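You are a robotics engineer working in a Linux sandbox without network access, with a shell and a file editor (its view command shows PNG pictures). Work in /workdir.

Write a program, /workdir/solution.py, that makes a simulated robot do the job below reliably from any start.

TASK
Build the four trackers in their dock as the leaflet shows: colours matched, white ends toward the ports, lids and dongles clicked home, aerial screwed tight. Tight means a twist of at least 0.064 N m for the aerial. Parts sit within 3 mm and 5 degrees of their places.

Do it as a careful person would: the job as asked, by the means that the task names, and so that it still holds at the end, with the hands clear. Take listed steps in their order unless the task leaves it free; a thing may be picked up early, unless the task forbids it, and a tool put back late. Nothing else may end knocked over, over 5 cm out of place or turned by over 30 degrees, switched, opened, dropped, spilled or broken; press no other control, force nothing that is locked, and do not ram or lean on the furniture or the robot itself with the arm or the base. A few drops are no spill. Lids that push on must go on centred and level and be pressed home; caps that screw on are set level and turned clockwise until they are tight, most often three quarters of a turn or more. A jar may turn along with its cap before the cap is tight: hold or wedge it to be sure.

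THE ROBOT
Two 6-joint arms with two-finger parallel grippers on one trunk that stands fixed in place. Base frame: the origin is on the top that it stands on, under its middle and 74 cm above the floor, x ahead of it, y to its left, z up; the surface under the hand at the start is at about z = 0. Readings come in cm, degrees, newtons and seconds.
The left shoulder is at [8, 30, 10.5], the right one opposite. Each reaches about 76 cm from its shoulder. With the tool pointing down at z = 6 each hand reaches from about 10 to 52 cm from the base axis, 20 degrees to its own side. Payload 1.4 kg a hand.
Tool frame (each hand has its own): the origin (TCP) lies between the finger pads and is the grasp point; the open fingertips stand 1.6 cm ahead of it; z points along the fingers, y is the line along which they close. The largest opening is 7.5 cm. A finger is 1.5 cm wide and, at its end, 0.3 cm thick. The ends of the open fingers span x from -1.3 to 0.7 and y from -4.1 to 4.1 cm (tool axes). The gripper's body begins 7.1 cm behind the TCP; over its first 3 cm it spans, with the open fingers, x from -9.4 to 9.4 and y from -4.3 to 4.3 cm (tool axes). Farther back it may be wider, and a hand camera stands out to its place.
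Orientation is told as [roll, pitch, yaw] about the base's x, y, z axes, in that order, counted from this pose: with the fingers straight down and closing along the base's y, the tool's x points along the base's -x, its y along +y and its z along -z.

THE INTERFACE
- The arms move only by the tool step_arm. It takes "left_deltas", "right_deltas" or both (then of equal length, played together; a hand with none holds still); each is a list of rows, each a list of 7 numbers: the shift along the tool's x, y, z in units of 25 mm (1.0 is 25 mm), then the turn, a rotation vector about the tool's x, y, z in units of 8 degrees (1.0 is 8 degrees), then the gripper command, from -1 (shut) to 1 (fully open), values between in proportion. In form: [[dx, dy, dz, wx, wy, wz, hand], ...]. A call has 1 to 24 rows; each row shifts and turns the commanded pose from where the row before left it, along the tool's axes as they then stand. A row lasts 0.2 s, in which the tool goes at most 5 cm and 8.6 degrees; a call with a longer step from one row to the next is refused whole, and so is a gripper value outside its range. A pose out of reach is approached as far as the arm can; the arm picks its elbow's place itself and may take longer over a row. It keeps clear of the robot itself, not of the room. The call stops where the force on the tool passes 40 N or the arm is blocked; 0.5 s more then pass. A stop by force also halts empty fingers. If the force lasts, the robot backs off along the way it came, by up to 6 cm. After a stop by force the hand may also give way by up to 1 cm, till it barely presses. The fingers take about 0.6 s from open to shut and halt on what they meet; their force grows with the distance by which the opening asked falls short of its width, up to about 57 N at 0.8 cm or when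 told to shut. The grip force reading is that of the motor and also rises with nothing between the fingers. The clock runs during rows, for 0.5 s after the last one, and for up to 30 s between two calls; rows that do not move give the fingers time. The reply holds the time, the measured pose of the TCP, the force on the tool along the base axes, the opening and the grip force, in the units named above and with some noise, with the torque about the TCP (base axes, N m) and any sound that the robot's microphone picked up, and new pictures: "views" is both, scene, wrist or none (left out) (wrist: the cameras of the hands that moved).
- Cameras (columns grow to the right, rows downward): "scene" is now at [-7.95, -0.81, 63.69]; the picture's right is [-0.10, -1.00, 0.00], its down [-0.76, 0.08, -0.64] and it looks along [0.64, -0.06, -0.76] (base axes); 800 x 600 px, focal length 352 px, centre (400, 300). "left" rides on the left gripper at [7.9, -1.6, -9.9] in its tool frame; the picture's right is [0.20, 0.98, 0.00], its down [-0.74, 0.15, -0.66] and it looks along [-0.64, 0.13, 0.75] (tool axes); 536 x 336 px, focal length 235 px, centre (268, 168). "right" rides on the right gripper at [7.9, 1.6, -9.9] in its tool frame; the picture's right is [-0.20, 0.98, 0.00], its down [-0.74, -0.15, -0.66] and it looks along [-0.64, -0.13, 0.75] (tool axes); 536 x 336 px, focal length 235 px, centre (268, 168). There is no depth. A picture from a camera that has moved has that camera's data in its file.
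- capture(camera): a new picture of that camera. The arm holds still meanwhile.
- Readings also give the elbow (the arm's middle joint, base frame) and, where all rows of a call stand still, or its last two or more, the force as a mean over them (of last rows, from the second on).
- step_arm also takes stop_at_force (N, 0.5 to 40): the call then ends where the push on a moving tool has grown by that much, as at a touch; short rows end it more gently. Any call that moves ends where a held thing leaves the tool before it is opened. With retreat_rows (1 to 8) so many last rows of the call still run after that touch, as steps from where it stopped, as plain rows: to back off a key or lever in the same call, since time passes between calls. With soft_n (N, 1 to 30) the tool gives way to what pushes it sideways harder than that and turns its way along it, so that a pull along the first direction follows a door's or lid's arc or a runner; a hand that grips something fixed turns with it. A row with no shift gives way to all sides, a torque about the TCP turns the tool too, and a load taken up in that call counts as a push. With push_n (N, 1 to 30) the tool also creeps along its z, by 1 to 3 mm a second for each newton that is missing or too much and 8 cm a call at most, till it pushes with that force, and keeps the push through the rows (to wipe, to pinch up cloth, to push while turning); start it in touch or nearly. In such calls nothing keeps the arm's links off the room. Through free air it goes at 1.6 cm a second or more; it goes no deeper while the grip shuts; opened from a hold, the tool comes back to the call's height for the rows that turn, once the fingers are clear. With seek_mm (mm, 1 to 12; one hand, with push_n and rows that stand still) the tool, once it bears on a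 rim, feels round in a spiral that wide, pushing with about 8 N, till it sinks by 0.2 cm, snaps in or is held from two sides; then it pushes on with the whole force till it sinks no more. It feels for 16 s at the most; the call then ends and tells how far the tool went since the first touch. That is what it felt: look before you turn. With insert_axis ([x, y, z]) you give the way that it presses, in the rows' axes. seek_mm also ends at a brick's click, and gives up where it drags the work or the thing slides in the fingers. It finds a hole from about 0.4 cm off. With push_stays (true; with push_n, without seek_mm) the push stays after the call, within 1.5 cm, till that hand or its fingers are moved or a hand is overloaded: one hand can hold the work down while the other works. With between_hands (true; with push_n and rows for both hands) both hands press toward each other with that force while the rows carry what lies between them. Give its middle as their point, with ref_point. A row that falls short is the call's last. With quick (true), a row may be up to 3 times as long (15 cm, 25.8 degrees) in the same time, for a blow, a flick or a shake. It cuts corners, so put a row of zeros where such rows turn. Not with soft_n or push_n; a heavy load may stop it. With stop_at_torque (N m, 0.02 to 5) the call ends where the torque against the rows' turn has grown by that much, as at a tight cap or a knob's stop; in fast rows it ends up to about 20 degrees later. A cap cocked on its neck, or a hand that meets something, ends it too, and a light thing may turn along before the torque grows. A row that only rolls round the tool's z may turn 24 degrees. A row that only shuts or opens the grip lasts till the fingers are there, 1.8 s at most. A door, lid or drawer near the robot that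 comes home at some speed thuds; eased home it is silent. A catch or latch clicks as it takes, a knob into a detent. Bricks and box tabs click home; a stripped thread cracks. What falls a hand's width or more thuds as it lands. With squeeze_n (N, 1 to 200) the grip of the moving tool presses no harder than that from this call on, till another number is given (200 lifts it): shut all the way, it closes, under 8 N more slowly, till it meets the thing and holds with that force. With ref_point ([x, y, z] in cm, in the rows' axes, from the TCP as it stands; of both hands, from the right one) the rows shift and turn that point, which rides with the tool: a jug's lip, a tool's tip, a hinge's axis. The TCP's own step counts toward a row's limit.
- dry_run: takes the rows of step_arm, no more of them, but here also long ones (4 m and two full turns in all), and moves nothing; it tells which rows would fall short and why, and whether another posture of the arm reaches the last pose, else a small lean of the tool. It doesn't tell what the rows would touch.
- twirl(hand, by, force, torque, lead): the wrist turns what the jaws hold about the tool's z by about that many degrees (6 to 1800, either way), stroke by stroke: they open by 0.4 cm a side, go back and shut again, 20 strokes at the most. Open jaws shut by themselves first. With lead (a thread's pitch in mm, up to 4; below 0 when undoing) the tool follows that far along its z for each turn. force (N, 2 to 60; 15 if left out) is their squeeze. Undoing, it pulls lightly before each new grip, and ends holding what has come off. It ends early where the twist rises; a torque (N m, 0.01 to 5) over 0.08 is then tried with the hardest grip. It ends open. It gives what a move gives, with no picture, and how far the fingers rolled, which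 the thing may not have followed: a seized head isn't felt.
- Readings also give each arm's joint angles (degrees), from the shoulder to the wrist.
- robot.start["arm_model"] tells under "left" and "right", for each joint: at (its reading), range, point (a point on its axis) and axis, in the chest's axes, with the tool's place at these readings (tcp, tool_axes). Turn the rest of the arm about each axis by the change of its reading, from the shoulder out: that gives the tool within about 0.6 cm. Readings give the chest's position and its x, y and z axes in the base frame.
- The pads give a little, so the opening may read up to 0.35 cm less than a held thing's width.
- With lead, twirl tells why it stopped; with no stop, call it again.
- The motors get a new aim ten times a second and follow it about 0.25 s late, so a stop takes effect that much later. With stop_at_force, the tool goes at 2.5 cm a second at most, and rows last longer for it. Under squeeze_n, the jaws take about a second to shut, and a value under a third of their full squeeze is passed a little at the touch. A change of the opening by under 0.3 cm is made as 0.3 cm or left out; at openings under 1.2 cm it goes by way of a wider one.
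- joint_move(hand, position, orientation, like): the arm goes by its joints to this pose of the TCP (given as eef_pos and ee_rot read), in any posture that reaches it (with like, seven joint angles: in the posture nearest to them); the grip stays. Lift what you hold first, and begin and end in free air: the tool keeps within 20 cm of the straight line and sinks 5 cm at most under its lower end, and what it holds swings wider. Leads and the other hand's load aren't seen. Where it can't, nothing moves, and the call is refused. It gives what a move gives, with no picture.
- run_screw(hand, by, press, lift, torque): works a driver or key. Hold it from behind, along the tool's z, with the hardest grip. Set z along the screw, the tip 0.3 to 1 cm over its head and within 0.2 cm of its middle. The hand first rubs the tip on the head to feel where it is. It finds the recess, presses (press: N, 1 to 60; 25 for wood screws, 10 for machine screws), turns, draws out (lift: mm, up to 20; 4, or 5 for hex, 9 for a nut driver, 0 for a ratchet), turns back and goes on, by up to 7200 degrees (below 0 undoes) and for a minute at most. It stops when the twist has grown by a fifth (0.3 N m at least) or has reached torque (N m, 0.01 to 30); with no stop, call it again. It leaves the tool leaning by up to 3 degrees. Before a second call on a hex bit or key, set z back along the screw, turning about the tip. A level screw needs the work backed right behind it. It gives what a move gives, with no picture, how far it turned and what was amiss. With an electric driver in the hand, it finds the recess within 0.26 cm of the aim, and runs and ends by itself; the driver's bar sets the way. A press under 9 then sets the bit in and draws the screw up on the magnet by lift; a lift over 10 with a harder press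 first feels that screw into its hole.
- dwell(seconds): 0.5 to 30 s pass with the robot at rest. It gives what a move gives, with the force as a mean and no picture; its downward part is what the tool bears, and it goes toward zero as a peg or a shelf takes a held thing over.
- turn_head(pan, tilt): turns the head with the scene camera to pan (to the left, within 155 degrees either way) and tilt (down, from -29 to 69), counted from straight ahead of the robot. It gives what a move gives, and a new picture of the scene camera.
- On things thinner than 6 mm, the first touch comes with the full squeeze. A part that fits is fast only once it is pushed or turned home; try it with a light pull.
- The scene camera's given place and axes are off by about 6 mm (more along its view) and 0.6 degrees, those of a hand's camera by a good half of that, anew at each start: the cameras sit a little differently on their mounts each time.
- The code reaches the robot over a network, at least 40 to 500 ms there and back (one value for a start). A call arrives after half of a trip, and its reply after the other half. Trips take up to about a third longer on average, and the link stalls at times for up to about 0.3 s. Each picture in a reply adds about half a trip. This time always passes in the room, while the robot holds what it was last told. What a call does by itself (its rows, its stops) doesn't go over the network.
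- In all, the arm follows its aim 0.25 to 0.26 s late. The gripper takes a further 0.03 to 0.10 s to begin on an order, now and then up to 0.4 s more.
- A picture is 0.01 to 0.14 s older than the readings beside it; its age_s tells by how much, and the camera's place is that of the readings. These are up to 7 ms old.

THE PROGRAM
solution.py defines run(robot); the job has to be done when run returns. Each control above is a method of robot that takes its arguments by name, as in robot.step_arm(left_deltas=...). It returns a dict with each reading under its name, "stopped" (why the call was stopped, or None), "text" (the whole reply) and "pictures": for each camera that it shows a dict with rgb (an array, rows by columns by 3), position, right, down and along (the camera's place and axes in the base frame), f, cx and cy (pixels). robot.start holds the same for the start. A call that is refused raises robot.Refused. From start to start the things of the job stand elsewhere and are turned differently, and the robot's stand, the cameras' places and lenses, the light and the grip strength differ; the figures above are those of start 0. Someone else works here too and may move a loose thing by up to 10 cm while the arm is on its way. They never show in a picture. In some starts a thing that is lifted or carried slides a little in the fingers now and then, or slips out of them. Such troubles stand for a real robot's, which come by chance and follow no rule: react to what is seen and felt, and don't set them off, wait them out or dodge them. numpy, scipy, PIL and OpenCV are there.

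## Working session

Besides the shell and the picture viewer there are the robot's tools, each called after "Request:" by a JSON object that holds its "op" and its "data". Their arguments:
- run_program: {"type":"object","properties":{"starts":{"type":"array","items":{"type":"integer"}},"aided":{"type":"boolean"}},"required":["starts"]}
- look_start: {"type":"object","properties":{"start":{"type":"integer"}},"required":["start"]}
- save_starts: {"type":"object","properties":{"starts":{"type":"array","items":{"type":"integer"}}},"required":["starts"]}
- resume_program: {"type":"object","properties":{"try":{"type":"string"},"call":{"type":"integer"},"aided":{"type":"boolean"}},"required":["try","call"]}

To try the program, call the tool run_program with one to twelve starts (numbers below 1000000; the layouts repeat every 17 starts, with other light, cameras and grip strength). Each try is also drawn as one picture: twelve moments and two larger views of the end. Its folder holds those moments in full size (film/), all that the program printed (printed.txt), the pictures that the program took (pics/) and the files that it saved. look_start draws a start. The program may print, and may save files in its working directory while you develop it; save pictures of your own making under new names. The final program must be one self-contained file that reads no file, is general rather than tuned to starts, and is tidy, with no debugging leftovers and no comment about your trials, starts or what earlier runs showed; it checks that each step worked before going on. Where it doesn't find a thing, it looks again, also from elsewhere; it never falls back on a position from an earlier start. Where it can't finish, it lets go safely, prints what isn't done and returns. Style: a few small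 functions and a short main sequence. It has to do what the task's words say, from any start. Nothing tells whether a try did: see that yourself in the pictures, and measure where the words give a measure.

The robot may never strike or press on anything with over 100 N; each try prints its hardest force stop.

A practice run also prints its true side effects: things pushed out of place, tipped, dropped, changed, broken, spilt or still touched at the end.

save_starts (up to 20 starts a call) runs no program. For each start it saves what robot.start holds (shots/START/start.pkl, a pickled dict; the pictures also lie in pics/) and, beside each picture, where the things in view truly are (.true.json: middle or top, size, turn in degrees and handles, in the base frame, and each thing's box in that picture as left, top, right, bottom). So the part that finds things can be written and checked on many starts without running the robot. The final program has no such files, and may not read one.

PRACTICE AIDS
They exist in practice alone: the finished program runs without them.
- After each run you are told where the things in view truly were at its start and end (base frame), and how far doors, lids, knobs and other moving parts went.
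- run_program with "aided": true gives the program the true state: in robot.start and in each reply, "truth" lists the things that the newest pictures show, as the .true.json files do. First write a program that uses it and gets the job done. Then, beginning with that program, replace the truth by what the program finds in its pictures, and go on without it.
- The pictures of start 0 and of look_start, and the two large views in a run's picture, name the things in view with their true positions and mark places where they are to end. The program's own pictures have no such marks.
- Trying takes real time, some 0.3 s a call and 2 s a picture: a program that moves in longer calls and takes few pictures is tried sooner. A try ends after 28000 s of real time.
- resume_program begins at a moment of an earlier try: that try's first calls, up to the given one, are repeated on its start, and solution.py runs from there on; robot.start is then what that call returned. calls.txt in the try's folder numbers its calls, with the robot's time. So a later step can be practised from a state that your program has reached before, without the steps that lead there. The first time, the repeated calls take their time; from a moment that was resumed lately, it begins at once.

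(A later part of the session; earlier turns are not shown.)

```bash
cd /workdir; cat src/1_geometry.py src/2_things.py
```

```text
"""Builds the four trackers in their dock, in the leaflet's order: aerial, shells, batteries, lids, dongles.

Lengths are in cm, angles in degrees, forces in N. Poses are 4x4 matrices in the base frame unless said otherwise.
"""
from collections import namedtuple
from itertools import product

import cv2
import numpy as np
from scipy.spatial.transform import Rotation

inv, norm = np.linalg.inv, np.linalg.norm
rng = np.random.default_rng(0)


class Trouble(Exception):
    """A step did not work as planned."""


# ---------------------------------------------------------------- Poses

def shift(x=0., y=0., z=0.):
    T = np.eye(4)
    T[:3, 3] = x, y, z
    return T


def turn(axis, degrees):
    c, s = np.cos(np.radians(degrees)), np.sin(np.radians(degrees))
    i, j = {'x': (1, 2), 'y': (2, 0), 'z': (0, 1)}[axis]
    T = np.eye(4)
    T[i, i], T[i, j], T[j, i], T[j, j] = c, -s, s, c
    return T


def frame(origin, y, z):
    """The pose with these y and z axes."""
    T = shift(*origin)
    T[:3, :3] = np.c_[np.cross(y, z), y, z]
    return T


def pose(v):
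    """The pose of a shift and a rotation vector (radians)."""
    T = shift(*v[:3])
    T[:3, :3] = cv2.Rodrigues(np.array(v[3:], float))[0]
    return T


def vector(T):
    return np.r_[T[:3, 3], Rotation.from_matrix(T[:3, :3]).as_rotvec()]


def apply(T, points):
    return np.asarray(points) @ T[:3, :3].T + T[:3, 3]


def unit(v):
    return v / np.maximum(norm(v, axis=-1, keepdims=True), 1e-9)


def yaw_of(T):
    return np.degrees(np.arctan2(T[1, 0], T[0, 0]))


def apart(A, B):
    """Distance and angle between two poses."""
    v = vector(inv(A) @ B)
    return norm(v[:3]), np.degrees(norm(v[3:]))


def about(point, R):
    return shift(*point) @ R @ shift(*-np.asarray(point, float))


def grid(*axes):
    return np.array(list(product(*axes)), float)


CORNERS = grid(*[(-1, 1)] * 3)


# ---------------------------------------------------------------- The robot's build

SIDE = {'left': 1, 'right': -1}
UPPER, FORE, BEND = 26.4, np.hypot(24.5, 6), np.degrees(np.arctan2(6, 24.5))
LIMITS = np.array([[-140, -88, BEND + 8, -88, 10, -118], [165, 118, 175, 88, 170, 118]])
STIFFNESS = np.array([80, 80, 80, 10, 10, 10.])  # N m per radian
FRICTION = np.array([.24, .55, .35, .27, .4, .35])  # how far each joint trails its command
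PARK = np.array([0, -25, 76, 65, 90, 0.])
DOWN, TIP, PAD = turn('y', 180), shift(0, 0, 1.55), shift(0, 0, 1.2)
MOUNT = {'left': shift(7.93, -1.655, -9.91) @ turn('x', -10) @ turn('y', -40) @ turn('z', 74.56),
         'right': shift(7.91, 1.655, -9.97) @ turn('x', 10) @ turn('y', -40) @ turn('z', 105.3)}
# A finger's corners in the tool frame, with y counted from its pad.
FINGER = np.array([[.69, .01, 1.547], [.619, .296, 1.481], [.642, .751, -1.172], [.649, 3.061, -6.719],
                   [-.61, -.024, 1.459], [-8.391, .381, -6.885], [.92, .3, -6.7]])


def links(side, q):
    """The frames of the six joints and of the tool."""
    frames = [shift(6, 30 * side, 10.5) @ turn('z', -side * q[0])]
    for offset, axis, angle in (((2, 0, 0), 'y', q[1]), ((0, 0, UPPER), 'y', q[2]), ((-6, 0, 24.5), 'y', q[3]),
                                ((0, 0, 7.4), 'x', side * (90 - q[4])), ((0, 0, 0), 'z', -side * q[5])):
        step = turn(axis, angle)
        step[:3, 3] = offset
        frames.append(frames[-1] @ step)
    return frames + [frames[-1] @ shift(4.4, 0, 16.63)]


def joints(side, T):
    """The joint angles that give this tool pose; out of reach they break LIMITS."""
    wrist = apply(T, [-4.4, 0, -16.63]) - [6, 30 * side, 10.5]
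    swing = np.degrees(np.arctan2(wrist[1], wrist[0]))
    L = turn('z', -swing) @ T
    pitch, lean = np.degrees(np.arctan2(L[0, 2], L[2, 2])) % 360, -np.degrees(np.arcsin(np.clip(L[1, 2], -1, 1)))
    r = np.hypot(*wrist[:2]) - 2 - 7.4 * np.sin(np.radians(pitch))
    z = wrist[2] - 7.4 * np.cos(np.radians(pitch))
    bend = np.arccos(np.clip((r * r + z * z - UPPER ** 2 - FORE ** 2) / (2 * UPPER * FORE), -1, 1))
    shoulder = np.degrees(np.arctan2(r, z) - np.arctan2(FORE * np.sin(bend), UPPER + FORE * np.cos(bend)))
    elbow = np.degrees(bend) + BEND
    roll = yaw_of(turn('x', -lean) @ turn('y', -pitch) @ L)
    return np.array([-side * swing, shoulder, elbow, pitch - shoulder - elbow, 90 - side * lean, -side * roll])


def slack(q):
    """How far a posture is from the joints' limits, and from having the wrist over the base."""
    radius = 2 + np.sin(np.radians(np.cumsum(q[1:4]) - [0, BEND, 0])) @ [UPPER, FORE, 7.4]
    return min((q - LIMITS[0]).min(), (LIMITS[1] - q).min(), 3 * (radius - 4))


def wind_up(side, q, force, point):
    """How far the soft joints must be commanded beyond q to exert a force at a point."""
    F = links(side, q)
    axes = np.array([-side * F[0][:3, 2], F[1][:3, 1], F[2][:3, 1], F[3][:3, 1], -side * F[4][:3, 0], -side * F[5][:3, 2]])
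    levers = (point - np.array([f[:3, 3] for f in F[:6]])) / 100
    return np.degrees((axes * np.cross(levers, force)).sum(1) / STIFFNESS)


def hand_balls(name):
    """Balls (x, y, z, radius, direction in which they open) that stand for a shut hand."""
    balls = []
    for z in (1.45, .7, -.2, -1.2, -2.2, -3.1, -4, -4.9, -5.8, -6.7, -9):
        back, thick = np.interp(-z, [-1.5, 3.1, 4.9], [-.6, -4.9, -8.4]), np.interp(-z, [-1.5, 1.17, 6.7], [.3, .75, 3.06])
        r = np.interp(-z, [-1.5, 7], [.1, .45])
        for x, y, s in product(np.linspace(back + r, .7 - r, 3 + int(-back / 1.4)), np.linspace(r, thick - r, 2 + (z < -3)), (1, -1)):
            balls.append([x, s * y, z, r, s])
    balls += [[*p, .5, 0] for p in grid(np.linspace(-9.4, 1, 7), np.linspace(-4.3, 4.3, 6), [-7.2])]
    balls += [[*p, .5, 0] for p in grid([-9.4, -4.2, 1], [-4.3, 0, 4.3], [-10])]
    camera = apply(MOUNT[name], [0, 0, -1])
    balls += [[*p, 1.2, 0] for p in np.linspace([-2, 0, -11], camera, 7)] + [[*camera, 2.5, 0]]
    return np.array(balls + [[-4.4, 0, z, 3.8, 0] for z in (-12, -15, -18)])


def block(T, half, radius=0.):
    """An obstacle: a box, grown by a radius."""
    return np.r_[T[:3, :3].ravel(), T[:3, 3], half, radius]


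def capsule(a, b, radius):
    a, b = np.array(a, float), np.array(b, float)
    z = unit(b - a)
    return block(frame((a + b) / 2, unit(np.cross(z, [.6, .8, .01])), z), [0, 0, norm(b - a) / 2], radius)


def distances(points, blocks):
    """From each point to each obstacle, as an array of obstacles by points."""
    local = (points - blocks[:, None, 9:12]) @ blocks[:, :9].reshape(-1, 3, 3)
    return norm(np.maximum(abs(local) - blocks[:, None, 12:15], 0), axis=2) - blocks[:, 15:]


def outline(obstacle):
    """Points whose hull holds an obstacle."""
    corners = CORNERS * obstacle[12:15] @ obstacle[:9].reshape(3, 3).T + obstacle[9:12]
    return (corners[:, None] + obstacle[15] * unit(grid(*[(-1, 0, 1)] * 3))).reshape(-1, 3)


FOOT = {name: capsule([6, 30 * side, 0], [6, 30 * side, 10.5], 6.7) for name, side in SIDE.items()}
STAND = [capsule([0, 0, 4], [-16, 0, 58], 4.4), capsule([0, 0, 0], [0, 0, 4], 6.2),
         *(block(shift(6, 30 * side, .4), [3.8, 10.2, .5]) for side in (1, -1))]


# ---------------------------------------------------------------- What the things look like

class Prism:
    """An upright prism with rounded corners: 'solid', a 'hole' in those before it, or 'paint' on them."""

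    def __init__(self, kind, colour, centre, half, z0, z1, corner=0.):
        self.kind, self.colour = kind, np.array(colour, float)
        steps = np.linspace(0, np.pi / 2, 6 if corner > .35 else 3)
        angles = (np.arange(4)[:, None] * np.pi / 2 + steps).ravel()
        signs = np.repeat([[1, 1], [-1, 1], [-1, -1], [1, -1]], len(steps), 0)
        ring = centre + signs * (np.array(half) - corner) + corner * np.c_[np.cos(angles), np.sin(angles)]
        ring = ring[norm(ring - np.roll(ring, 1, 0), axis=1) > 1e-6]
        after = np.roll(ring, -1, 0)
        out = unit((after - ring)[:, ::-1] * [1, -1])
        self.normals = np.vstack([np.c_[out, np.zeros(len(out))], [0, 0, 1], [0, 0, -1]])
        self.offsets = np.r_[(out * ring).sum(1), z1, -z0]
        self.lines = [(np.r_[a, z1], np.r_[b, z1]) for a, b in zip(ring, after)]
        if kind != 'paint':
            self.lines += [(np.r_[a, z0], np.r_[b, z0]) for a, b in zip(ring, after)]
            self.lines += [(np.r_[a, z0], np.r_[a, z1]) for a in ring]

    def span(self, eye, rays):
        """Where rays enter and leave the prism."""
        slope = rays @ self.normals.T
        t = (self.offsets - self.normals @ eye) / np.where(abs(slope) < 1e-9, 1e-9, slope)
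        return np.where(slope < 0, t, -1e9).max(1), np.where(slope < 0, 1e9, t).min(1)


class Model:
    def __init__(self, half, *prisms):
        self.half, self.prisms = np.array(half), prisms
        samples = []
        for a, b in (line for prism in prisms for line in prism.lines):
            length = norm(b - a)
            n = int(min(length / .22 + .5, 6 + length))
            samples += [(a + (i + .5) / n * (b - a), (b - a) / length) for i in range(n)]
        self.points, self.tangents = np.array(samples).transpose(1, 0, 2)

    def cast(self, T, eye, rays):
        """The depth and the colour that rays meet."""
        eye, rays = apply(inv(T), eye), rays @ T[:3, :3]
        depth, colour = np.full(len(rays), 1e6), np.ones((len(rays), 3))
        for prism in self.prisms:
            enter, leave = prism.span(eye, rays)
            if prism.kind == 'solid':
                hit = (0 < enter) & (enter < np.minimum(leave, depth))
            else:
                hit = (enter <= depth + 1e-3) & (depth - 1e-3 <= leave)
            depth[hit] = {'solid': enter, 'hole': leave, 'paint': depth}[prism.kind][hit]
            colour[hit] = prism.colour
        return depth, colour


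def paint(colour, centre, half, z, corner=0.):
    return Prism('paint', colour, centre, half, z - .01, z, corner)


def rod(colour, radius, z0, z1):
    return Prism('solid', colour, (0, 0), (radius, radius), z0, z1, radius)


# Colours are relative to the table's.
HUES = {'red': (.78, .2, .2), 'yellow': (1.02, .8, .19), 'green': (.19, .6, .31), 'blue': (.2, .35, .84)}
WHITE, GREY, BLACK, WOOD = (1.06, 1.08, 1.14), (.62, .68, .78), (.19, .2, .22), (.78, .57, .35)
BAYS = {'red': -10.5, 'yellow': -3.5, 'green': 3.5, 'blue': 10.5}
DOCK_TOP, BAY_Y, PORT_Y = 2.5, -2.2, 4.4


def dock_model():
    """The dock's origin is the middle of its top."""
    prisms = [Prism('solid', GREY, (0, 0), (14.46, 6.485), -DOCK_TOP, 0, .5)]
    for colour, x in BAYS.items():
        prisms += [paint(HUES[colour], (x + s * 1.425, PORT_Y), (.37, 1.195), 0) for s in (-1, 1)]
        prisms += [paint(HUES[colour], (x, -5.9), (2.19, .39), 0), paint(WHITE, (x, 1.345), (.815, .267), 0),
                   Prism('hole', BLACK, (x, PORT_Y), (.625, .254), -1, 0)]
    return Model((14.46, 6.485, DOCK_TOP), *prisms)


def part_model(kind, colour):
    """A part's origin is the middle of its box; white ends are toward +y, a dongle's plug toward -z."""
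    hue = np.array(HUES.get(colour, BLACK))
    if kind == 'shell':
        return Model((2.18, 2.99, .925), Prism('solid', hue, (0, 0), (2.18, 2.99), -.925, .565, .3),
                     Prism('solid', hue, (0, 0), (1.83, 2.66), .565, .925, .2),
                     Prism('hole', hue * .6, (0, -.2), (1.555, 2.07), 0, .925),
                     paint(WHITE, (0, 2.265), (1.225, .3), .925), paint((.12, .29, .18), (0, -.2), (1.19, 1.7), 0))
    if kind == 'battery':
        return Model((1.48, 1.98, .785), Prism('solid', (.26, .27, .3), (0, -.44), (1.48, 1.54), -.785, .785),
                     Prism('solid', WHITE, (0, 1.54), (1.48, .44), -.785, .785),
                     paint((.42, .43, .46), (0, -.4), (1.05, .8), .785))
    if kind == 'lid':
        return Model((2.18, 2.98, .705), Prism('solid', BLACK, (0, 0), (2.18, 2.98), -.705, .705, .3),
                     paint((.33, .35, .41), (0, 0), (1.12, 1.12), .705, 1.12), paint(WHITE, (0, 0), (.33, .33), .705, .33))
    if kind == 'dongle':
        return Model((.89, .59, 2.2), Prism('solid', hue, (0, 0), (.88, .58), -.98, 2.08, .2),
                     Prism('solid', hue, (0, 0), (.76, .46), -1.1, 2.2, .14),
                     Prism('solid', (.62, .64, .68), (0, 0), (.59, .21), -2.2, -1.1))
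    if kind == 'aerial':
        return Model((.76, .76, 4.25), rod((.62, .42, .12), .79, -4.25, -3.25), rod(BLACK, .75, -3.25, .35),
                     rod(BLACK, .5, .35, 2.25), rod(BLACK, .44, 2.25, 4.1))
    return Model((4.65, 7.2, .9), Prism('solid', WOOD, (-2.85, 0), (1.8, 7.2), -.9, .9),
                 Prism('solid', WOOD, (1.8, 0), (2.85, 2), -.9, -.4),
                 *(Prism('hole', BLACK, (-2.85, y), (.65, .28), 0, .9) for y in (-5.4, -1.8, 1.8, 5.4)))


DOCK = dock_model()
STOCK = {('rack', None): 1, ('aerial', None): 1, ('lid', None): 4, ('battery', None): 4,
         **{(kind, colour): 1 for kind in ('shell', 'dongle') for colour in HUES}}
MODELS = {name: part_model(*name) for name in STOCK}
Seat = namedtuple('Seat', [
    'y', 'z',  # the part's place in the dock
    'rest', 'rim',  # how far over its place it rests unpressed, and first meets a rim
    'corner',  # the corner of its foot that finds the rim; below zero, from outside
    'grip', 'spare',  # how far over its foot the fingertips go, and how far they open to let go
    'push', 'turns'])  # the least push that clicks it home, and the turns that leave it the same
SEATS = {'aerial': Seat(PORT_Y, 4.25, .28, 1, (0, 0), 2, 2, 0, range(0, 360, 45)),
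         'shell': Seat(BAY_Y, .425, 0, .5, (2.18, 2.99), .8, .7, 0, [0]),
         'battery': Seat(BAY_Y - .2, 1.285, 0, .85, (1.48, 1.98), 1, .7, 0, [0]),
         'lid': Seat(BAY_Y, 1.8, .1, .3, (-1.9, -2.7), .5, .7, 22, [0, 180]),
         'dongle': Seat(PORT_Y, 1.3, .55, .9, (.6, .22), 3.5, .35, 16, [0, 180])}
# The leaflet's board (origin: the middle of its foot; y runs up it): patches of ink and of blank paper.
BOARD = turn('x', 60)
INK = np.vstack([grid(np.linspace(-18.5, .5, 8), [28.5]), grid([-17.5, -15, -12.5, 3, 5, 7, 13, 15, 17], [18.7]),
                 grid([-17.5, -15, -12.5, 3, 5.5, 8, 13, 15.5, 18], [5.9])])
PAPER = np.vstack([grid([5, 9, 13, 17], [28.5]), grid([-17, -13, -7, -3, 3, 7, 13, 17], [1.8, 14.6]),
                   grid([-17, -13, -7, -3, 3, 7, 13, 17], [22.8]), grid([3, 7, 13, 17], [10])])


def place_of(kind, colour):
    """Where a part belongs, in the dock's frame."""
    return shift(BAYS.get(colour, 0), SEATS[kind].y, SEATS[kind].z)


def twins(kind):
    """Turns of a part that a picture hardly tells apart."""
    if kind == 'battery':
        return [about([0, -.44, 0], turn('z', yaw)) for yaw in (0, 90, 180, 270)]
    return [np.eye(4)] + {'dongle': [about([0, 0, .55], DOWN)], 'shell': [turn('z', 180)]}.get(kind, [])


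class Thing:
    def __init__(self, name, T, quality=1.):
        self.name, self.kind, self.model, self.T, self.quality = name, name[0], MODELS[name], T, quality

    def overlaps(self, other):
        same_sort = (self.kind == 'rack') == (other.kind == 'rack')
        return same_sort and norm(self.T[:2, 3] - other.T[:2, 3]) < .85 * (self.model.half[0] + other.model.half[0])

    def blocks(self):
        T = self.T
        if self.kind == 'aerial':
            return [block(T @ shift(0, 0, -1.9), [0, 0, 1.9], .78), block(T @ shift(0, 0, 2), [0, 0, 1.8], .46)]
        if self.kind == 'rack':
            return [block(T @ shift(-2.85), [1.8, 7.2, .9]), block(T @ shift(1.8, 0, -.65), [2.85, 2, .25])]
        return [block(T, self.model.half)]


def resting_poses(name):
    """The ways in which a thing may lie on the table, before it is turned about the vertical; the usual one first."""
    half = MODELS[name].half
    upright, on_side = shift(z=half[2]), shift(z=half[0]) @ turn('y', 90)
    return {'dongle': [shift(z=half[1]) @ turn('x', 90), on_side, upright], 'aerial': [shift(z=.6) @ upright, on_side],
            'rack': [upright]}.get(name[0], [upright, upright @ DOWN, on_side, on_side @ DOWN])
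```

```bash
cd /workdir; cat src/4_arm.py src/5_cell.py
```

```text
# ---------------------------------------------------------------- An arm

class Arm:
    """One arm, commanded in the joint angles that it reads; `tool` and `solve` link these to its true poses."""

    def __init__(self, cell, name):
        self.cell, self.name, self.side, self.balls = cell, name, SIDE[name], hand_balls(name)
        self.mount = camera_mount(cell.reply['pictures'][name], name)[0]
        self.command, self.opening, self.held = self.reading(), 7.5, None
        self.assume(np.zeros(18))

    def assume(self, error):
        """Takes it that the base, the joints' zeros and the hand are off by this much."""
        self.base, self.zeros, self.flange = about([6, 30 * self.side, 10.5], pose(error[:6])), error[6:12], pose(error[12:])

    def read(self, what):
        return self.cell.reply[f'{self.name}_{what}']

    def reading(self):
        roll, pitch, yaw = self.read('ee_rot')
        return joints(self.side, shift(*self.read('eef_pos')) @ turn('z', yaw) @ turn('y', pitch) @ turn('x', roll) @ DOWN)

    def frames(self, q):
        F = self.base @ np.array(links(self.side, q + self.zeros))
        F[6] = F[6] @ self.flange
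        return F

    def tool(self, q=None):
        return self.frames(self.reading() if q is None else q)[6]

    def solve(self, T, force=None, point=None):
        """The joint angles for a true tool pose, at which the tool is to exert a force at a point."""
        q = joints(self.side, inv(self.base) @ T @ inv(self.flange)) - self.zeros
        return q if force is None else q + wind_up(self.side, q, force, point)

    def over(self, T, height):
        """Joint angles for a height over a pose: straight above it where the arm reaches that, else leaning back."""
        for straight in (height, min(height, 1.7)):
            q = self.solve(shift(z=straight) @ T)
            if slack(q) > 2.5:
                break
        return q - [0, np.degrees((height - straight) / norm(T[:2, 3] - [6, 30 * self.side])), 0, 0, 0, 0]

    def limbs(self, q):
        """The arm as obstacles."""
        F = self.frames(q)
        return [capsule(F[1, :3, 3], F[2, :3, 3], 5), capsule(apply(F[2], [-4, 0, 0]), F[3, :3, 3], 6),
                capsule(F[3, :3, 3], apply(F[6], [-4, 0, -9]), 6), block(F[6] @ shift(0, 0, -5), [9.5, 7, 7], 1)]

    def clearance(self, q, blocks, opening, load=(), floor=0.):
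        """The least gap that the arm, with points of a load, keeps from obstacles, the table and its own shoulder."""
        F = self.frames(q)
        hand = apply(F[6], np.vstack([self.balls[:, :3] + self.balls[:, 4:] * [0, opening / 2, 0], *load]))
        radii = np.r_[self.balls[:, 3], np.zeros(len(load))]
        shoulder = np.array([FOOT[self.name], block(F[1] @ shift(z=UPPER / 2), [0, 0, UPPER / 2], 4.7)])
        near = blocks[distances(apply(F[6], [[0, 0, -7]]), blocks)[:, 0] < 21]
        limb = np.vstack([np.linspace(apply(F[2], [-4, 0, 0]), F[3, :3, 3], 5), F[[2, 4], :3, 3]])
        gaps = distances(hand, np.vstack([shoulder, near])).min(0)
        return min((np.minimum(gaps, hand[:, 2] - floor) - radii).min(), distances(limb, blocks).min() - 4.5)

    def self_clearance(self, q, opening):
        """The gap between the hand and the robot's stand, as the robot reckons it for a command."""
        hand = apply(links(self.side, q)[6], self.balls[:, :3] + self.balls[:, 4:] * [0, opening / 2, 0])
        return (distances(hand, np.array([*STAND[:2], *FOOT.values()])) - self.balls[:, 3]).min()

    # Moving

    def play(self, *legs, look=False, lenient=False, **options):
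        """Runs straight in the joints through legs, each its end and its least number of rows.

        With `lenient` the move may end early, as when the arm only presses on something.
        """
        rows = []
        for end, least in legs:
            path = [links(self.side, q)[6] for q in np.linspace(self.command, end, 9)]
            pace = np.max([apart(a, b) for a, b in zip(path, path[1:])], axis=0) * 8 / [3.2, 7]
            path = [links(self.side, q)[6] for q in np.linspace(self.command, end, max(least, int(pace.max()) + 1) + 1)]
            steps = [vector(inv(a) @ b) / ([2.5] * 3 + [np.radians(8)] * 3) for a, b in zip(path, path[1:])]
            rows += [[*step.tolist(), self.opening / 3.75 - 1] for step in steps]
            self.command = end
        while rows:
            views = {'views': 'wrist'} if look and len(rows) <= 24 else {}
            reply = self.cell.call('step_arm', **{f'{self.name}_deltas': rows[:24]}, **views, **options)
            if reply['stopped'] or 'out of reach' in reply['text']:
                self.anchor()
                if lenient:
                    return None
                raise Trouble(f"the {self.name} arm stopped: {reply['stopped'] or 'out of reach'}")
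            rows = rows[24:]
        return self.shot() if look else None

    def grip(self, opening, **options):
        self.opening = min(opening, 7.5)
        return self.play((self.command, 1), **options)

    def anchor(self):
        """Makes the robot's commanded pose agree with `command` again."""
        self.command = self.reading()
        self.cell.call('joint_move', hand=self.name, position=self.read('eef_pos'), orientation=self.read('ee_rot'),
                       like=self.read('joint angles'))

    def route(self, goal, opening, margin):
        """Joint angles that lead to the goal clear of everything, on as low a way as is found."""
        blocks, opening = self.cell.obstacles(self), max(opening, self.opening)
        load = apply(self.held.T, CORNERS * self.held.model.half) if self.held else ()
        ends = np.array([self.command, goal])
        gap = lambda q: self.clearance(q, blocks, opening, load, 1.5)
        least, room = np.array([gap(q) for q in ends]) - .1, min(0, slack(self.command) - .1)

        def clear(a, b):
            path = np.linspace(a, b, int(abs(b - a) @ [.45, .4, .35, .2, .15, .1]) + 2)
            return all(slack(q) > room and gap(q) > min(margin, *(least + .04 * abs(q - ends).max(1)))
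                       for q in rng.permutation(path[1:]))

        lifted = [[self.over(self.tool(q), z) for q in ends] for z in (3, 6, 10)]
        raised = [ends - [0, angle, 0, 0, 0, 0] for angle in (12, 25, 40)]
        folded = [np.c_[ends[:, :1], [PARK[1:]] * 2]]
        choices = [[], *([np.mean(pair, 0)] for pair in lifted), *lifted, *raised, *folded]
        choices += [np.array(pair) + rng.normal(0, [25, 15, 20, 25, 25, 30], (2, 6)) for pair in (raised + folded) * 60]
        for vias in choices:
            path = [self.command, *vias, goal]
            if all(slack(q) > 0 for q in vias) and all(clear(a, b) for a, b in zip(path, path[1:])):
                return path[1:]
        raise Trouble(f'the {self.name} arm found no clear way')

    def travel(self, goal, opening=None, margin=1.5, look=False):
        opening = self.opening if opening is None else min(opening, 7.5)
        path = self.route(goal, opening, margin)
        self.opening = opening
        return self.play(*((q, 2) for q in path), look=look)

    def descent(self, T, lag=None):
        """Legs that come down on a pose always in the same way, so that the joints trail by a known lag; and that lag."""
        aside, q = np.array([.9, 0, 0, 0, 1.2, 1.2]), self.solve(T)
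        if lag is None:
            lag = np.clip((q - self.solve(shift(z=1) @ T) - aside) / 2, -FRICTION, FRICTION)
        above = [self.solve(shift(z=z) @ T) + lag for z in (1.5, .6)]
        return [(above[0] + aside, 2), (above[1], 3), (q + lag, 2)], lag

    def hover(self, T, lag=None):
        """Comes down to a pose in free air; gives the picture from there and a better lag."""
        legs, lag = self.descent(T, lag)
        return self.play(*legs, look=True), lag + .6 * (self.solve(T) - self.reading())

    def land(self, T):
        """Comes down to a pose at which the tool touches nothing, and makes up for what it falls short."""
        self.play(*self.descent(T)[0])
        for _ in range(5):
            miss = (T @ TIP - self.tool() @ TIP)[:3, 3]
            if abs(miss[2]) < .12 and norm(miss) < .3:
                break
            self.play((self.solve(shift(*.8 * miss) @ self.tool(self.command)), 1))

    def touch_down(self):
        """Goes down in small steps till the arm stays behind its command. Tells if that was before the fingers got low."""
        first = None
        while (self.tool() @ TIP)[2, 3] > 1.8:
            self.play((self.solve(shift(z=-.4) @ self.tool(self.command)), 2))
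            behind = self.tool()[2, 3] - self.tool(self.command)[2, 3]
            first = behind if first is None else first
            if behind > first + .65:
                return True
        return False

    def rise(self, height, look=False):
        T = self.tool(self.command)
        return self.play(*((self.over(T, z), 2) for z in (min(1.5, height / 2), height)), look=look)

    def shot(self):
        q, width = self.reading(), self.read('width')
        hand = [(FINGER[part] + [0, width / 2, 0]) * [1, s, 1] for s in (-1, 1) for part in ([0, 1, 2, 4, 5, 6], [2, 3, 5, 6])]
        hand.append([[x, y, z] for x, z in ((1, -6.5), (0, -14)) for y in (-6.5, 6.5)])
        picture = self.cell.reply['pictures'][self.name]
        return Shot(picture, lambda: self.tool(q) @ self.mount, [apply(self.tool(q), part) for part in hand])


# ---------------------------------------------------------------- The robot and what it knows of its surroundings

# How far things may be off at first: the dock (x, y, turn), the head's camera, and each arm's base, zeros and hand.
UNKNOWN = np.r_[3, 3, .05, .5, .5, .9, [.009] * 3,
                np.tile([.3, .3, .3, .015, .015, .005, .5, .7, 1, 1.5, 2.5, 2.5, *[.04] * 3, *[.003] * 3], 2)]
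UNEXPLAINED = doubt(.06, .06, .05, .12, .12, .12)
HEAD_AIMS = [(0, 52), (-45, 52), (45, 52), (-100, 69), (100, 69)]
FROM_BASE = norm(abs(PLAN[..., :2] - [6, 0]) - [0, 30], axis=2)


class Cell:
    """Holds the loose things, the fitted ones (in the dock's frame), and a running estimate of all that is UNKNOWN."""

    def __init__(self, robot):
        self.robot, self.reply, self.sounds, self.setbacks = robot, robot.start, '', 0
        self.arms = [Arm(self, name) for name in SIDE]
        self.loose, self.fitted, self.origin, self.leaflet = [], [], None, None
        self.belief, self.variance, self.head = np.zeros(45), np.eye(45), np.eye(4)

    def call(self, control, **arguments):
        try:
            self.reply = getattr(self.robot, control)(**arguments)
        except self.robot.Refused as refusal:
            raise Trouble(f'{control} was refused: {refusal}')
        self.sounds += str(self.reply.get('heard', ''))
        return self.reply

    def assume(self, belief):
        error = belief * UNKNOWN
        self.dock, self.head = self.origin @ pose([*error[:2], 0, 0, 0, error[2]]), pose(error[3:9])
        for arm, part in zip(self.arms, error[9:].reshape(2, 18)):
            arm.assume(part)

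    def assembly(self, dock=None):
        """The parts that are in the dock."""
        return [Thing(thing.name, (self.dock if dock is None else dock) @ thing.T) for thing in self.fitted]

    def furniture(self):
        return [block(self.dock @ shift(z=-DOCK_TOP / 2), DOCK.half * [1, 1, .5]),
                block(self.leaflet @ BOARD @ shift(0, 15.3, -3), [21, 15.3, 3]), *STAND]

    def obstacles(self, arm, but=None):
        """What an arm has to keep clear of while the other one is parked."""
        other = self.arms[arm is self.arms[0]]
        blocks = [b for thing in self.loose + self.assembly() if thing is not but for b in thing.blocks()]
        wall = block(self.leaflet @ shift(0, 31), [150, 10, 90])
        return np.array(blocks + self.furniture() + other.limbs(PARK) + [FOOT[other.name], wall])

    def body(self, *arms):
        blocks = STAND + list(FOOT.values()) + [limb for arm in arms for limb in arm.limbs(arm.reading())]
        return [outline(b) for b in blocks]

    def whim(self):
        """A random cost, so that what has failed is not tried in just the same way again."""
        return rng.uniform(0, 2 * self.setbacks)

    def park(self, but=None):
        for arm in self.arms:
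            if arm is not but and abs(arm.command - PARK).max() > 4:
                arm.travel(PARK)

    # Looking

    def sight_dock(self, shot, others=()):
        """Fits the dock in a picture and learns from it. Gives its pose as the picture has it, or None."""
        def expect(belief):
            self.assume(belief)
            return inv(shot.camera()) @ self.dock

        def linearise(belief):
            moved = [expect(belief + step) for step in 1e-3 * np.eye(45)]
            here = expect(belief)
            return here, np.array([vector(inv(here) @ T) for T in moved]).T / 1e-3

        here, H = linearise(self.belief)
        shot.T, others = shot.camera(), [(thing.model, thing.T) for thing in [*self.assembly(), *others]]
        prior = 3 * (H @ self.variance @ H.T + UNEXPLAINED) + doubt(.2, .2, .1, .2, .2, .4)
        seen, agreed, information = fit_model(shot, DOCK, self.dock, prior, others, self.dock)
        if agreed < .55:
            return None
        seen, noise, belief = inv(shot.T) @ seen, inv(information + 1e-3 * np.eye(6)) + UNEXPLAINED, self.belief
        for again in (True, False):
            gain = self.variance @ H.T @ inv(H @ self.variance @ H.T + noise)
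            belief = self.belief + gain @ (vector(inv(here) @ seen) + H @ (belief - self.belief))
            if again:
                here, H = linearise(belief)
        self.belief, self.variance = belief, self.variance - gain @ H @ self.variance + np.diag([1e-5] * 3 + [1e-4] * 42)
        self.assume(belief)
        shot.T = shot.camera()
        return shot.T @ seen

    def notice(self, shot, reach, tumbled=False):
        """Brings the loose things up to date with a picture, as far from the camera as `reach`."""
        eye, kept, seen = shot.T[:3, 3], [], []
        hidden = [outline(b) for b in self.furniture()[:2]] + [apply(t.T, CORNERS * t.model.half) for t in self.assembly()]
        for thing in self.loose:
            if norm(thing.T[:3, 3] - eye) > reach or shot.shows(apply(thing.T, thing.model.points)) < .75:
                kept.append(thing)
                continue
            again = recognise(shot, thing.name, thing.T, doubt(.7, .7, .15, 1, 1, 3), self.around(thing))
            seen += [again] * bool(again.quality > .55)
        region = (norm(PLAN - eye, axis=2) < reach) & (FROM_BASE < 72) & (apply(inv(self.leaflet), PLAN)[..., 1] < 20)
        view = PlanView(shot, 1, hidden + self.body(), region)
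        self.unseen &= ~view.free
        seen += find_things(view, seen, tumbled)
        self.loose = []
        for thing in sorted(seen + kept, key=lambda thing: -thing.quality - .25 * (thing in seen)):
            if not any(thing.overlaps(other) for other in self.loose):
                self.loose.append(thing)

    def around(self, thing):
        """The models that may hide a thing or show behind it."""
        near = [t for t in self.loose + self.assembly() if t is not thing and norm(t.T[:3, 3] - thing.T[:3, 3]) < 9]
        on_dock = distances(thing.T[None, :3, 3], np.array(self.furniture()[:1]))[0, 0] < 5
        return [(t.model, t.T) for t in near] + [(DOCK, self.dock)] * bool(on_dock)

    def head_shot(self, pan, tilt):
        picture = self.call('turn_head', pan=pan, tilt=tilt)['pictures']['scene']
        given = pose(vector(frame(picture['position'], unit(picture['down']), unit(picture['along']))))
        return Shot(picture, lambda: given @ self.head, self.body(*self.arms))

    def survey(self, tumbled=False):
        """Looks over the whole table with the head; the arms are parked."""
        shots = [self.head_shot(*aim) for aim in HEAD_AIMS]
        if self.origin is None or all([self.sight_dock(shot) is None for shot in shots[:3]]):
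            (dock, merit), shot = max(((find_dock(shot), shot) for shot in shots), key=lambda found: found[0][1])
            if merit < .45:
                raise Trouble('the dock is not to be seen')
            dock = fit_model(shot, DOCK, dock, doubt(.5, .5, .6, .6, .6, 1.5))[0]
            self.origin = shift(*dock[:2, 3], DOCK_TOP) @ turn('z', yaw_of(dock))
            self.belief[:3], self.variance[:3], self.variance[:, :3] = 0, 0, 0
            self.variance[:3, :3] = np.eye(3)
            for shot in shots[:3]:
                self.sight_dock(shot)
        for shot in shots:
            shot.T = shot.camera()
        self.leaflet = max((find_leaflet(shot) for shot in shots[:3]), key=lambda found: found[1])[0]
        self.unseen = np.ones(PLAN.shape[:2], bool)
        for shot in shots:
            self.notice(shot, 115, tumbled)

    def viewpoints(self, arm, target, margin):
        """Some postures from which a hand's camera has a point in view."""
        blocks, found = self.obstacles(arm), []
        for _ in range(2500):
            R = turn('z', rng.uniform(0, 360)) @ DOWN @ turn('y', rng.normal(0, 16)) @ turn('x', rng.normal(0, 13))
            camera = R @ arm.mount
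            ray = camera[:3, :3] @ [rng.uniform(-.5, .5), rng.uniform(-.45, 0), 1]
            T = shift(*target + ray * rng.uniform(15, 22) / min(ray[2], -.01) - camera[:3, 3]) @ R
            q = arm.solve(T)
            if unit(ray)[2] < -.4 and slack(q) > 5 and arm.clearance(q, blocks, 7.5, floor=1.5) > margin:
                found.append(q)
            if len(found) == 25:
                break
        return sorted(found, key=lambda q: norm(arm.tool(q)[:3, 3] - target))[:15]

    def calibrate(self, arm):
        """Shows the dock to a hand's camera from several sides."""
        self.park(but=arm)
        been, sighted = [], 0
        for _ in range(12):
            margin = 3 if sighted < 2 else 2
            choices = self.viewpoints(arm, apply(self.dock, [rng.uniform(-8, 8), 0, 0]), margin)
            if choices:
                been.append(max(choices, key=lambda q: min((norm(q - other) for other in been), default=0)))
                sighted += self.sight_dock(arm.travel(been[-1], margin=margin, look=True)) is not None
            if sighted == 6:
                return
        if sighted < 3:
            raise Trouble(f'the {arm.name} hand cannot see the dock')

    def explore(self):
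        """Looks with a hand at the likeliest place that no picture has shown."""
        bare = distances(PLAN[::5, ::5].reshape(-1, 3), np.array(self.furniture() + list(FOOT.values()))).min(0) > 1.5
        likely = bare.reshape(FROM_BASE[::5, ::5].shape) * np.exp(-(norm(PLAN[::5, ::5] - [30, 0, 0], axis=2) / 35) ** 2)
        likely *= self.unseen[::5, ::5] & (apply(inv(self.leaflet), PLAN[::5, ::5])[..., 1] < 0)
        likely *= cv2.blur(np.float32(likely > 0), (5, 5)) ** 2
        target = PLAN[::5, ::5].reshape(-1, 3)[likely.argmax()]
        self.unseen &= norm(PLAN - target, axis=2) > 4
        for arm in sorted(self.arms, key=lambda arm: -arm.side * target[1]):
            for q in self.viewpoints(arm, target, 2.5)[:1]:
                self.park(but=arm)
                return self.notice(arm.travel(q, 7.5, look=True), 38, tumbled=True)

    def find(self, name):
        """The loose things of this name. If none is known, looks again, and from elsewhere."""
        for search in range(10):
            found = [thing for thing in self.loose if thing.name == name]
            if found:
                return found
            if search:
                self.explore()
            else:
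                self.park()
                self.survey(tumbled=True)
        raise Trouble('it is not to be found')
```

```bash
cd /workdir; cat src/6_plan.py
```

```text
# ---------------------------------------------------------------- Choosing an arm, a grasp and a way

Grasp = namedtuple('Grasp', 'T width yaw tilt')  # T: the tool's pose in the thing's frame
# `goal` is a pose in the dock's frame or, with `aside`, one on the table; `final` is the grasp there.
Move = namedtuple('Move', 'cost arm thing grasp final goal aside', defaults=[False])
TILTS = (0, -8, 8, -16, 16, -24, 24, -31, 31, -38, 38)
NEVER = 1e3


def grasp_of(thing, yaw, tilt):
    """The fingers close along the thing's y at yaw 0; with a tilt above 0 the hand leans away from its camera."""
    half = thing.model.half
    height = SEATS[thing.kind].grip - half[2] + .55 * abs(np.sin(np.radians(tilt))) * (thing.kind != 'dongle')
    return Grasp(shift(z=height) @ turn('z', yaw) @ DOWN @ turn('y', tilt) @ inv(TIP), 2 * half[int(yaw % 180 == 0)], yaw, tilt)


def upright_grasps(thing):
    return [grasp_of(thing, yaw, tilt) for yaw in range(0, 360, 45 if thing.kind == 'aerial' else 90) for tilt in TILTS]


def lying_grasps(thing):
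    """Grasps of a lying dongle by its rear, from which its plug can be swung down."""
    grasps = [grasp_of(thing, yaw, s * tilt) for yaw in range(0, 360, 90) for s in (1, -1) for tilt in (57, 66, 78, 90, 105, 120)]
    deeper = shift(*[0, 0, .3] - .15 * thing.T[2, :3])
    return [grasp._replace(T=deeper @ grasp.T) for grasp in grasps if (thing.T @ grasp.T)[2, 2] < -.75]


def effort(arm, tool, blocks, opening, high):
    """What it costs to come down to a tool pose from a height: more with tilt, near limits and near obstacles."""
    postures = [arm.over(tool, z) for z in (0, .7, high / 2, high)]
    room = min(map(slack, postures))
    if room < 2.5 or arm.clearance(postures[0], blocks, opening) < -.05:
        return NEVER
    gap = min(arm.clearance(q, blocks, opening) for q in postures[1:])
    return NEVER * (gap < .1) + (np.arccos(-tool[2, 2].clip(-1, 1)) / .25) ** 2 + max(0, 14 - room) ** 2 / 30 + 12 * max(0, .6 - gap)


def berth(thing):
    """How much wider than a thing the fingers open to take it, and from how far above they come."""
    return (3.2, 7.5) if thing.kind == 'aerial' else (1.2, 5)


def pick_effort(arm, thing, grasp, blocks):
    spare, high = berth(thing)
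    return effort(arm, thing.T @ grasp.T, blocks, grasp.width + spare, high)


def endings(cell, thing, place):
    """The moves that would bring a thing to a place in the dock, if it could be picked up so."""
    seat, moves = SEATS[thing.kind], []
    for arm in cell.arms:
        blocks = cell.obstacles(arm, but=thing)
        for grasp in upright_grasps(thing):
            tool = shift(z=seat.rest) @ cell.dock @ place @ grasp.T
            cost = effort(arm, tool, blocks, grasp.width + seat.spare, seat.rim - seat.rest + 2.5) + cell.whim()
            pressed = arm.solve(tool, [0, 0, -seat.push - 4], apply(tool, TIP[:3, 3]))
            if cost < NEVER and slack(pressed) > 0 and arm.self_clearance(pressed, grasp.width) > 0:
                for angle in seat.turns:
                    final = grasp_of(thing, grasp.yaw + angle, grasp.tilt)
                    moves.append(Move(cost, arm, thing, final, final, place @ turn('z', -angle)))
    moves.sort(key=lambda move: move.cost)
    if thing.kind == 'dongle' and thing.T[2, 2] < .7:
        return [move._replace(grasp=grasp, cost=move.cost + (abs(grasp.tilt) - 57) / 5) for move in moves
                for grasp in lying_grasps(thing) if grasp.yaw == move.final.yaw % 360 and abs(grasp.tilt) <= 90]
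    return moves


def tilt_of(held):
    """The tilt of the grasp in which a part has this pose in the tool's frame."""
    return np.degrees(np.arctan2(held[0, 2], -held[2, 2]))


def swing(wall, held, end, lean, thickness):
    """Tool poses that swing a dongle down against a wall: its lean goes to 0, and its tilt in the fingers to `end`."""
    start, poses = tilt_of(held), []
    way, (sideways, _, length) = np.sign(start - end), apply(turn('y', start) @ inv(PAD) @ held, [0, 0, -2.2])
    for k in np.linspace(0, 1, 6):
        sin, cos = np.sin(np.radians(lean * (1 - k))), np.cos(np.radians(lean * (1 - k)))
        out = max(length * sin + .21 * cos, (length - 1.1) * sin + thickness * cos) - (way * sideways + .15 * k) * cos
        tilt = start + k * (end - start) - way * lean * (1 - k)
        poses.append(wall @ shift(0, out, .7 + length * cos) @ turn('z', -90 * way) @ DOWN @ turn('y', tilt) @ inv(PAD))
    return poses


def plan_swing(cell, move, held):
    """The best place along the dock's sides to stand a held dongle up: the wall's pose (y points out) and the tool's."""
    walls = [cell.dock @ turn('z', angle) @ shift(x, DOCK.half[int(angle % 180 == 0)], -DOCK_TOP)
             for angle in range(0, 360, 90) for x in (np.arange(-12, 13, 3) if angle % 180 == 0 else (-4, 0, 4))]
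    blocks, thickness, options = cell.obstacles(move.arm, but=move.thing), 1.48 - move.grasp.width / 2, []
    for wall, lean in product(walls, np.minimum([60, 45, 72], abs(tilt_of(held) - move.final.tilt) + np.array([0, -12, 12]))):
        poses = swing(wall, held, move.final.tilt, max(lean, 5), thickness)
        room = min(slack(move.arm.solve(T)) for T in (poses[0], poses[-1]))
        if room > 4 and distances(apply(wall, [[0, 1.8, 1], [0, 3.6, 1]]), blocks).min() > 1.6:
            options.append((max(0, 20 - room) + max(0, lean - 60) + 60 * (1 + poses[0][2, 2]) + cell.whim(), wall, poses))
    for _, wall, poses in sorted(options, key=lambda option: option[0]):
        ends = shift(*1.5 * wall[:3, 1]) @ poses[0], poses[0], poses[3], poses[-1], wall @ shift(0, 2, -1) @ inv(wall) @ poses[-1]
        if all(effort(move.arm, T, blocks, move.grasp.width + .8, 3.5) < 12 for T in ends):
            return wall, poses


def cheapest(cell, thing, ends, but):
    """The best of these endings for which a thing can be picked up where it is."""
    blocks, picks, moves = {arm: cell.obstacles(arm, but) for arm in cell.arms}, {}, []
    for move in ends:
        if move.cost < min((m.cost + 4 for m in moves), default=NEVER):
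            key = move.arm, move.grasp.yaw % 360, move.grasp.tilt
            if key not in picks:
                picks[key] = pick_effort(move.arm, thing, move.grasp, blocks[move.arm])
            moves.append(move._replace(cost=move.cost + picks[key]))
    for move in sorted(moves, key=lambda move: move.cost)[:12]:
        if move.cost < NEVER and (move.grasp.tilt == move.final.tilt or plan_swing(cell, move, inv(move.grasp.T))):
            return move


def levelled(thing):
    """The pose of a thing set down at the origin on the face that is lowest now."""
    up = thing.T[2, :3]
    axis = np.eye(3)[abs(up).argmax()] * np.sign(up[abs(up).argmax()])
    return shift(z=abs(axis) @ thing.model.half) @ inv(frame([0, 0, 0], np.roll(axis, 1), axis))


def free_spots(cell, thing):
    """Poses in which a thing could be set down in the middle of the table, the likelier ones first."""
    spots = grid(np.arange(12, 50, 2.5), np.arange(-36, 37, 3), [1])
    room = distances(spots, cell.obstacles(cell.arms[0], but=thing)).min(0) - norm(thing.model.half[:2])
    spots = spots[(room > 1 + 1.5 * (thing.kind == 'dongle')) & (apply(inv(cell.leaflet), spots)[:, 1] < -5)]
    options = [(norm(spot - [28, 0, 0]) + rng.uniform(0, 25), *spot[:2], yaw) for spot in spots for yaw in range(0, 360, 30)]
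    return [shift(x, y) @ turn('z', yaw) @ levelled(thing) for _, x, y, yaw in sorted(options)]


def relay(cell, thing, ends):
    """A move to a place on the table from where one of these endings is easier."""
    blocks, moves = {arm: cell.obstacles(arm, but=thing) for arm in cell.arms}, []
    grasps = upright_grasps(thing) if thing.T[2, 2] > .7 else lying_grasps(thing)
    picks = [(pick_effort(arm, thing, grasp, blocks[arm]) + cell.whim(), arm, grasp) for arm in cell.arms for grasp in grasps]
    picks = sorted((pick for pick in picks if pick[0] < NEVER), key=lambda pick: pick[0])[:8]
    for T in free_spots(cell, thing)[:300 if picks else 0]:
        there = Thing(thing.name, T)
        cost, arm, grasp = min(((cost + pick_effort(arm, there, grasp, blocks[arm]), arm, grasp) for cost, arm, grasp in picks),
                               key=lambda put: put[0])
        onward = cost < NEVER and cheapest(cell, there, ends, thing)
        if onward:
            moves.append(Move(cost + onward.cost, arm, thing, grasp, grasp, T, aside=True))
            if len(moves) == 12 or moves[-1].cost < picks[0][0] + ends[0].cost + 2:
                break
    return min(moves, key=lambda move: move.cost, default=None)


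def spare_port_endings(cell, thing, place):
    """Moves that stand a dongle in another free port, where it can be taken by its other faces."""
    for port in (place_of('dongle', colour) for colour in BAYS):
        there = Thing(thing.name, cell.dock @ port)
        if norm(port - place) > 1 and all(norm(t.T[:3, 3] - port[:3, 3]) > 1 for t in cell.fitted):
            if cheapest(cell, there, endings(cell, there, place), thing):
                yield from endings(cell, thing, port)


def plan(cell, things, place):
    """The next move toward filling a place in the dock with one of these things."""
    options = []
    for thing in things:
        ends = endings(cell, thing, place)
        if thing.kind == 'dongle' and thing.T[2, 2] < .7 and not (ends and ends[0].cost < 8):
            ends += [move._replace(cost=move.cost + 6) for move in spare_port_endings(cell, thing, place)]
        ends.sort(key=lambda move: move.cost)
        move = cheapest(cell, thing, ends, thing)
        options.append((move.cost + 10 * (1 - thing.quality) if move else NEVER - thing.quality, move, thing, ends))
    for cost, move, thing, ends in sorted(options, key=lambda option: option[0]):
        if ends and not (move and move.cost < ends[0].cost + 10):
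            aside = relay(cell, thing, ends)
            move = aside if aside and not (move and move.cost < aside.cost + 4) else move
        if move:
            return move
    raise Trouble('no arm can bring it to its place')
```

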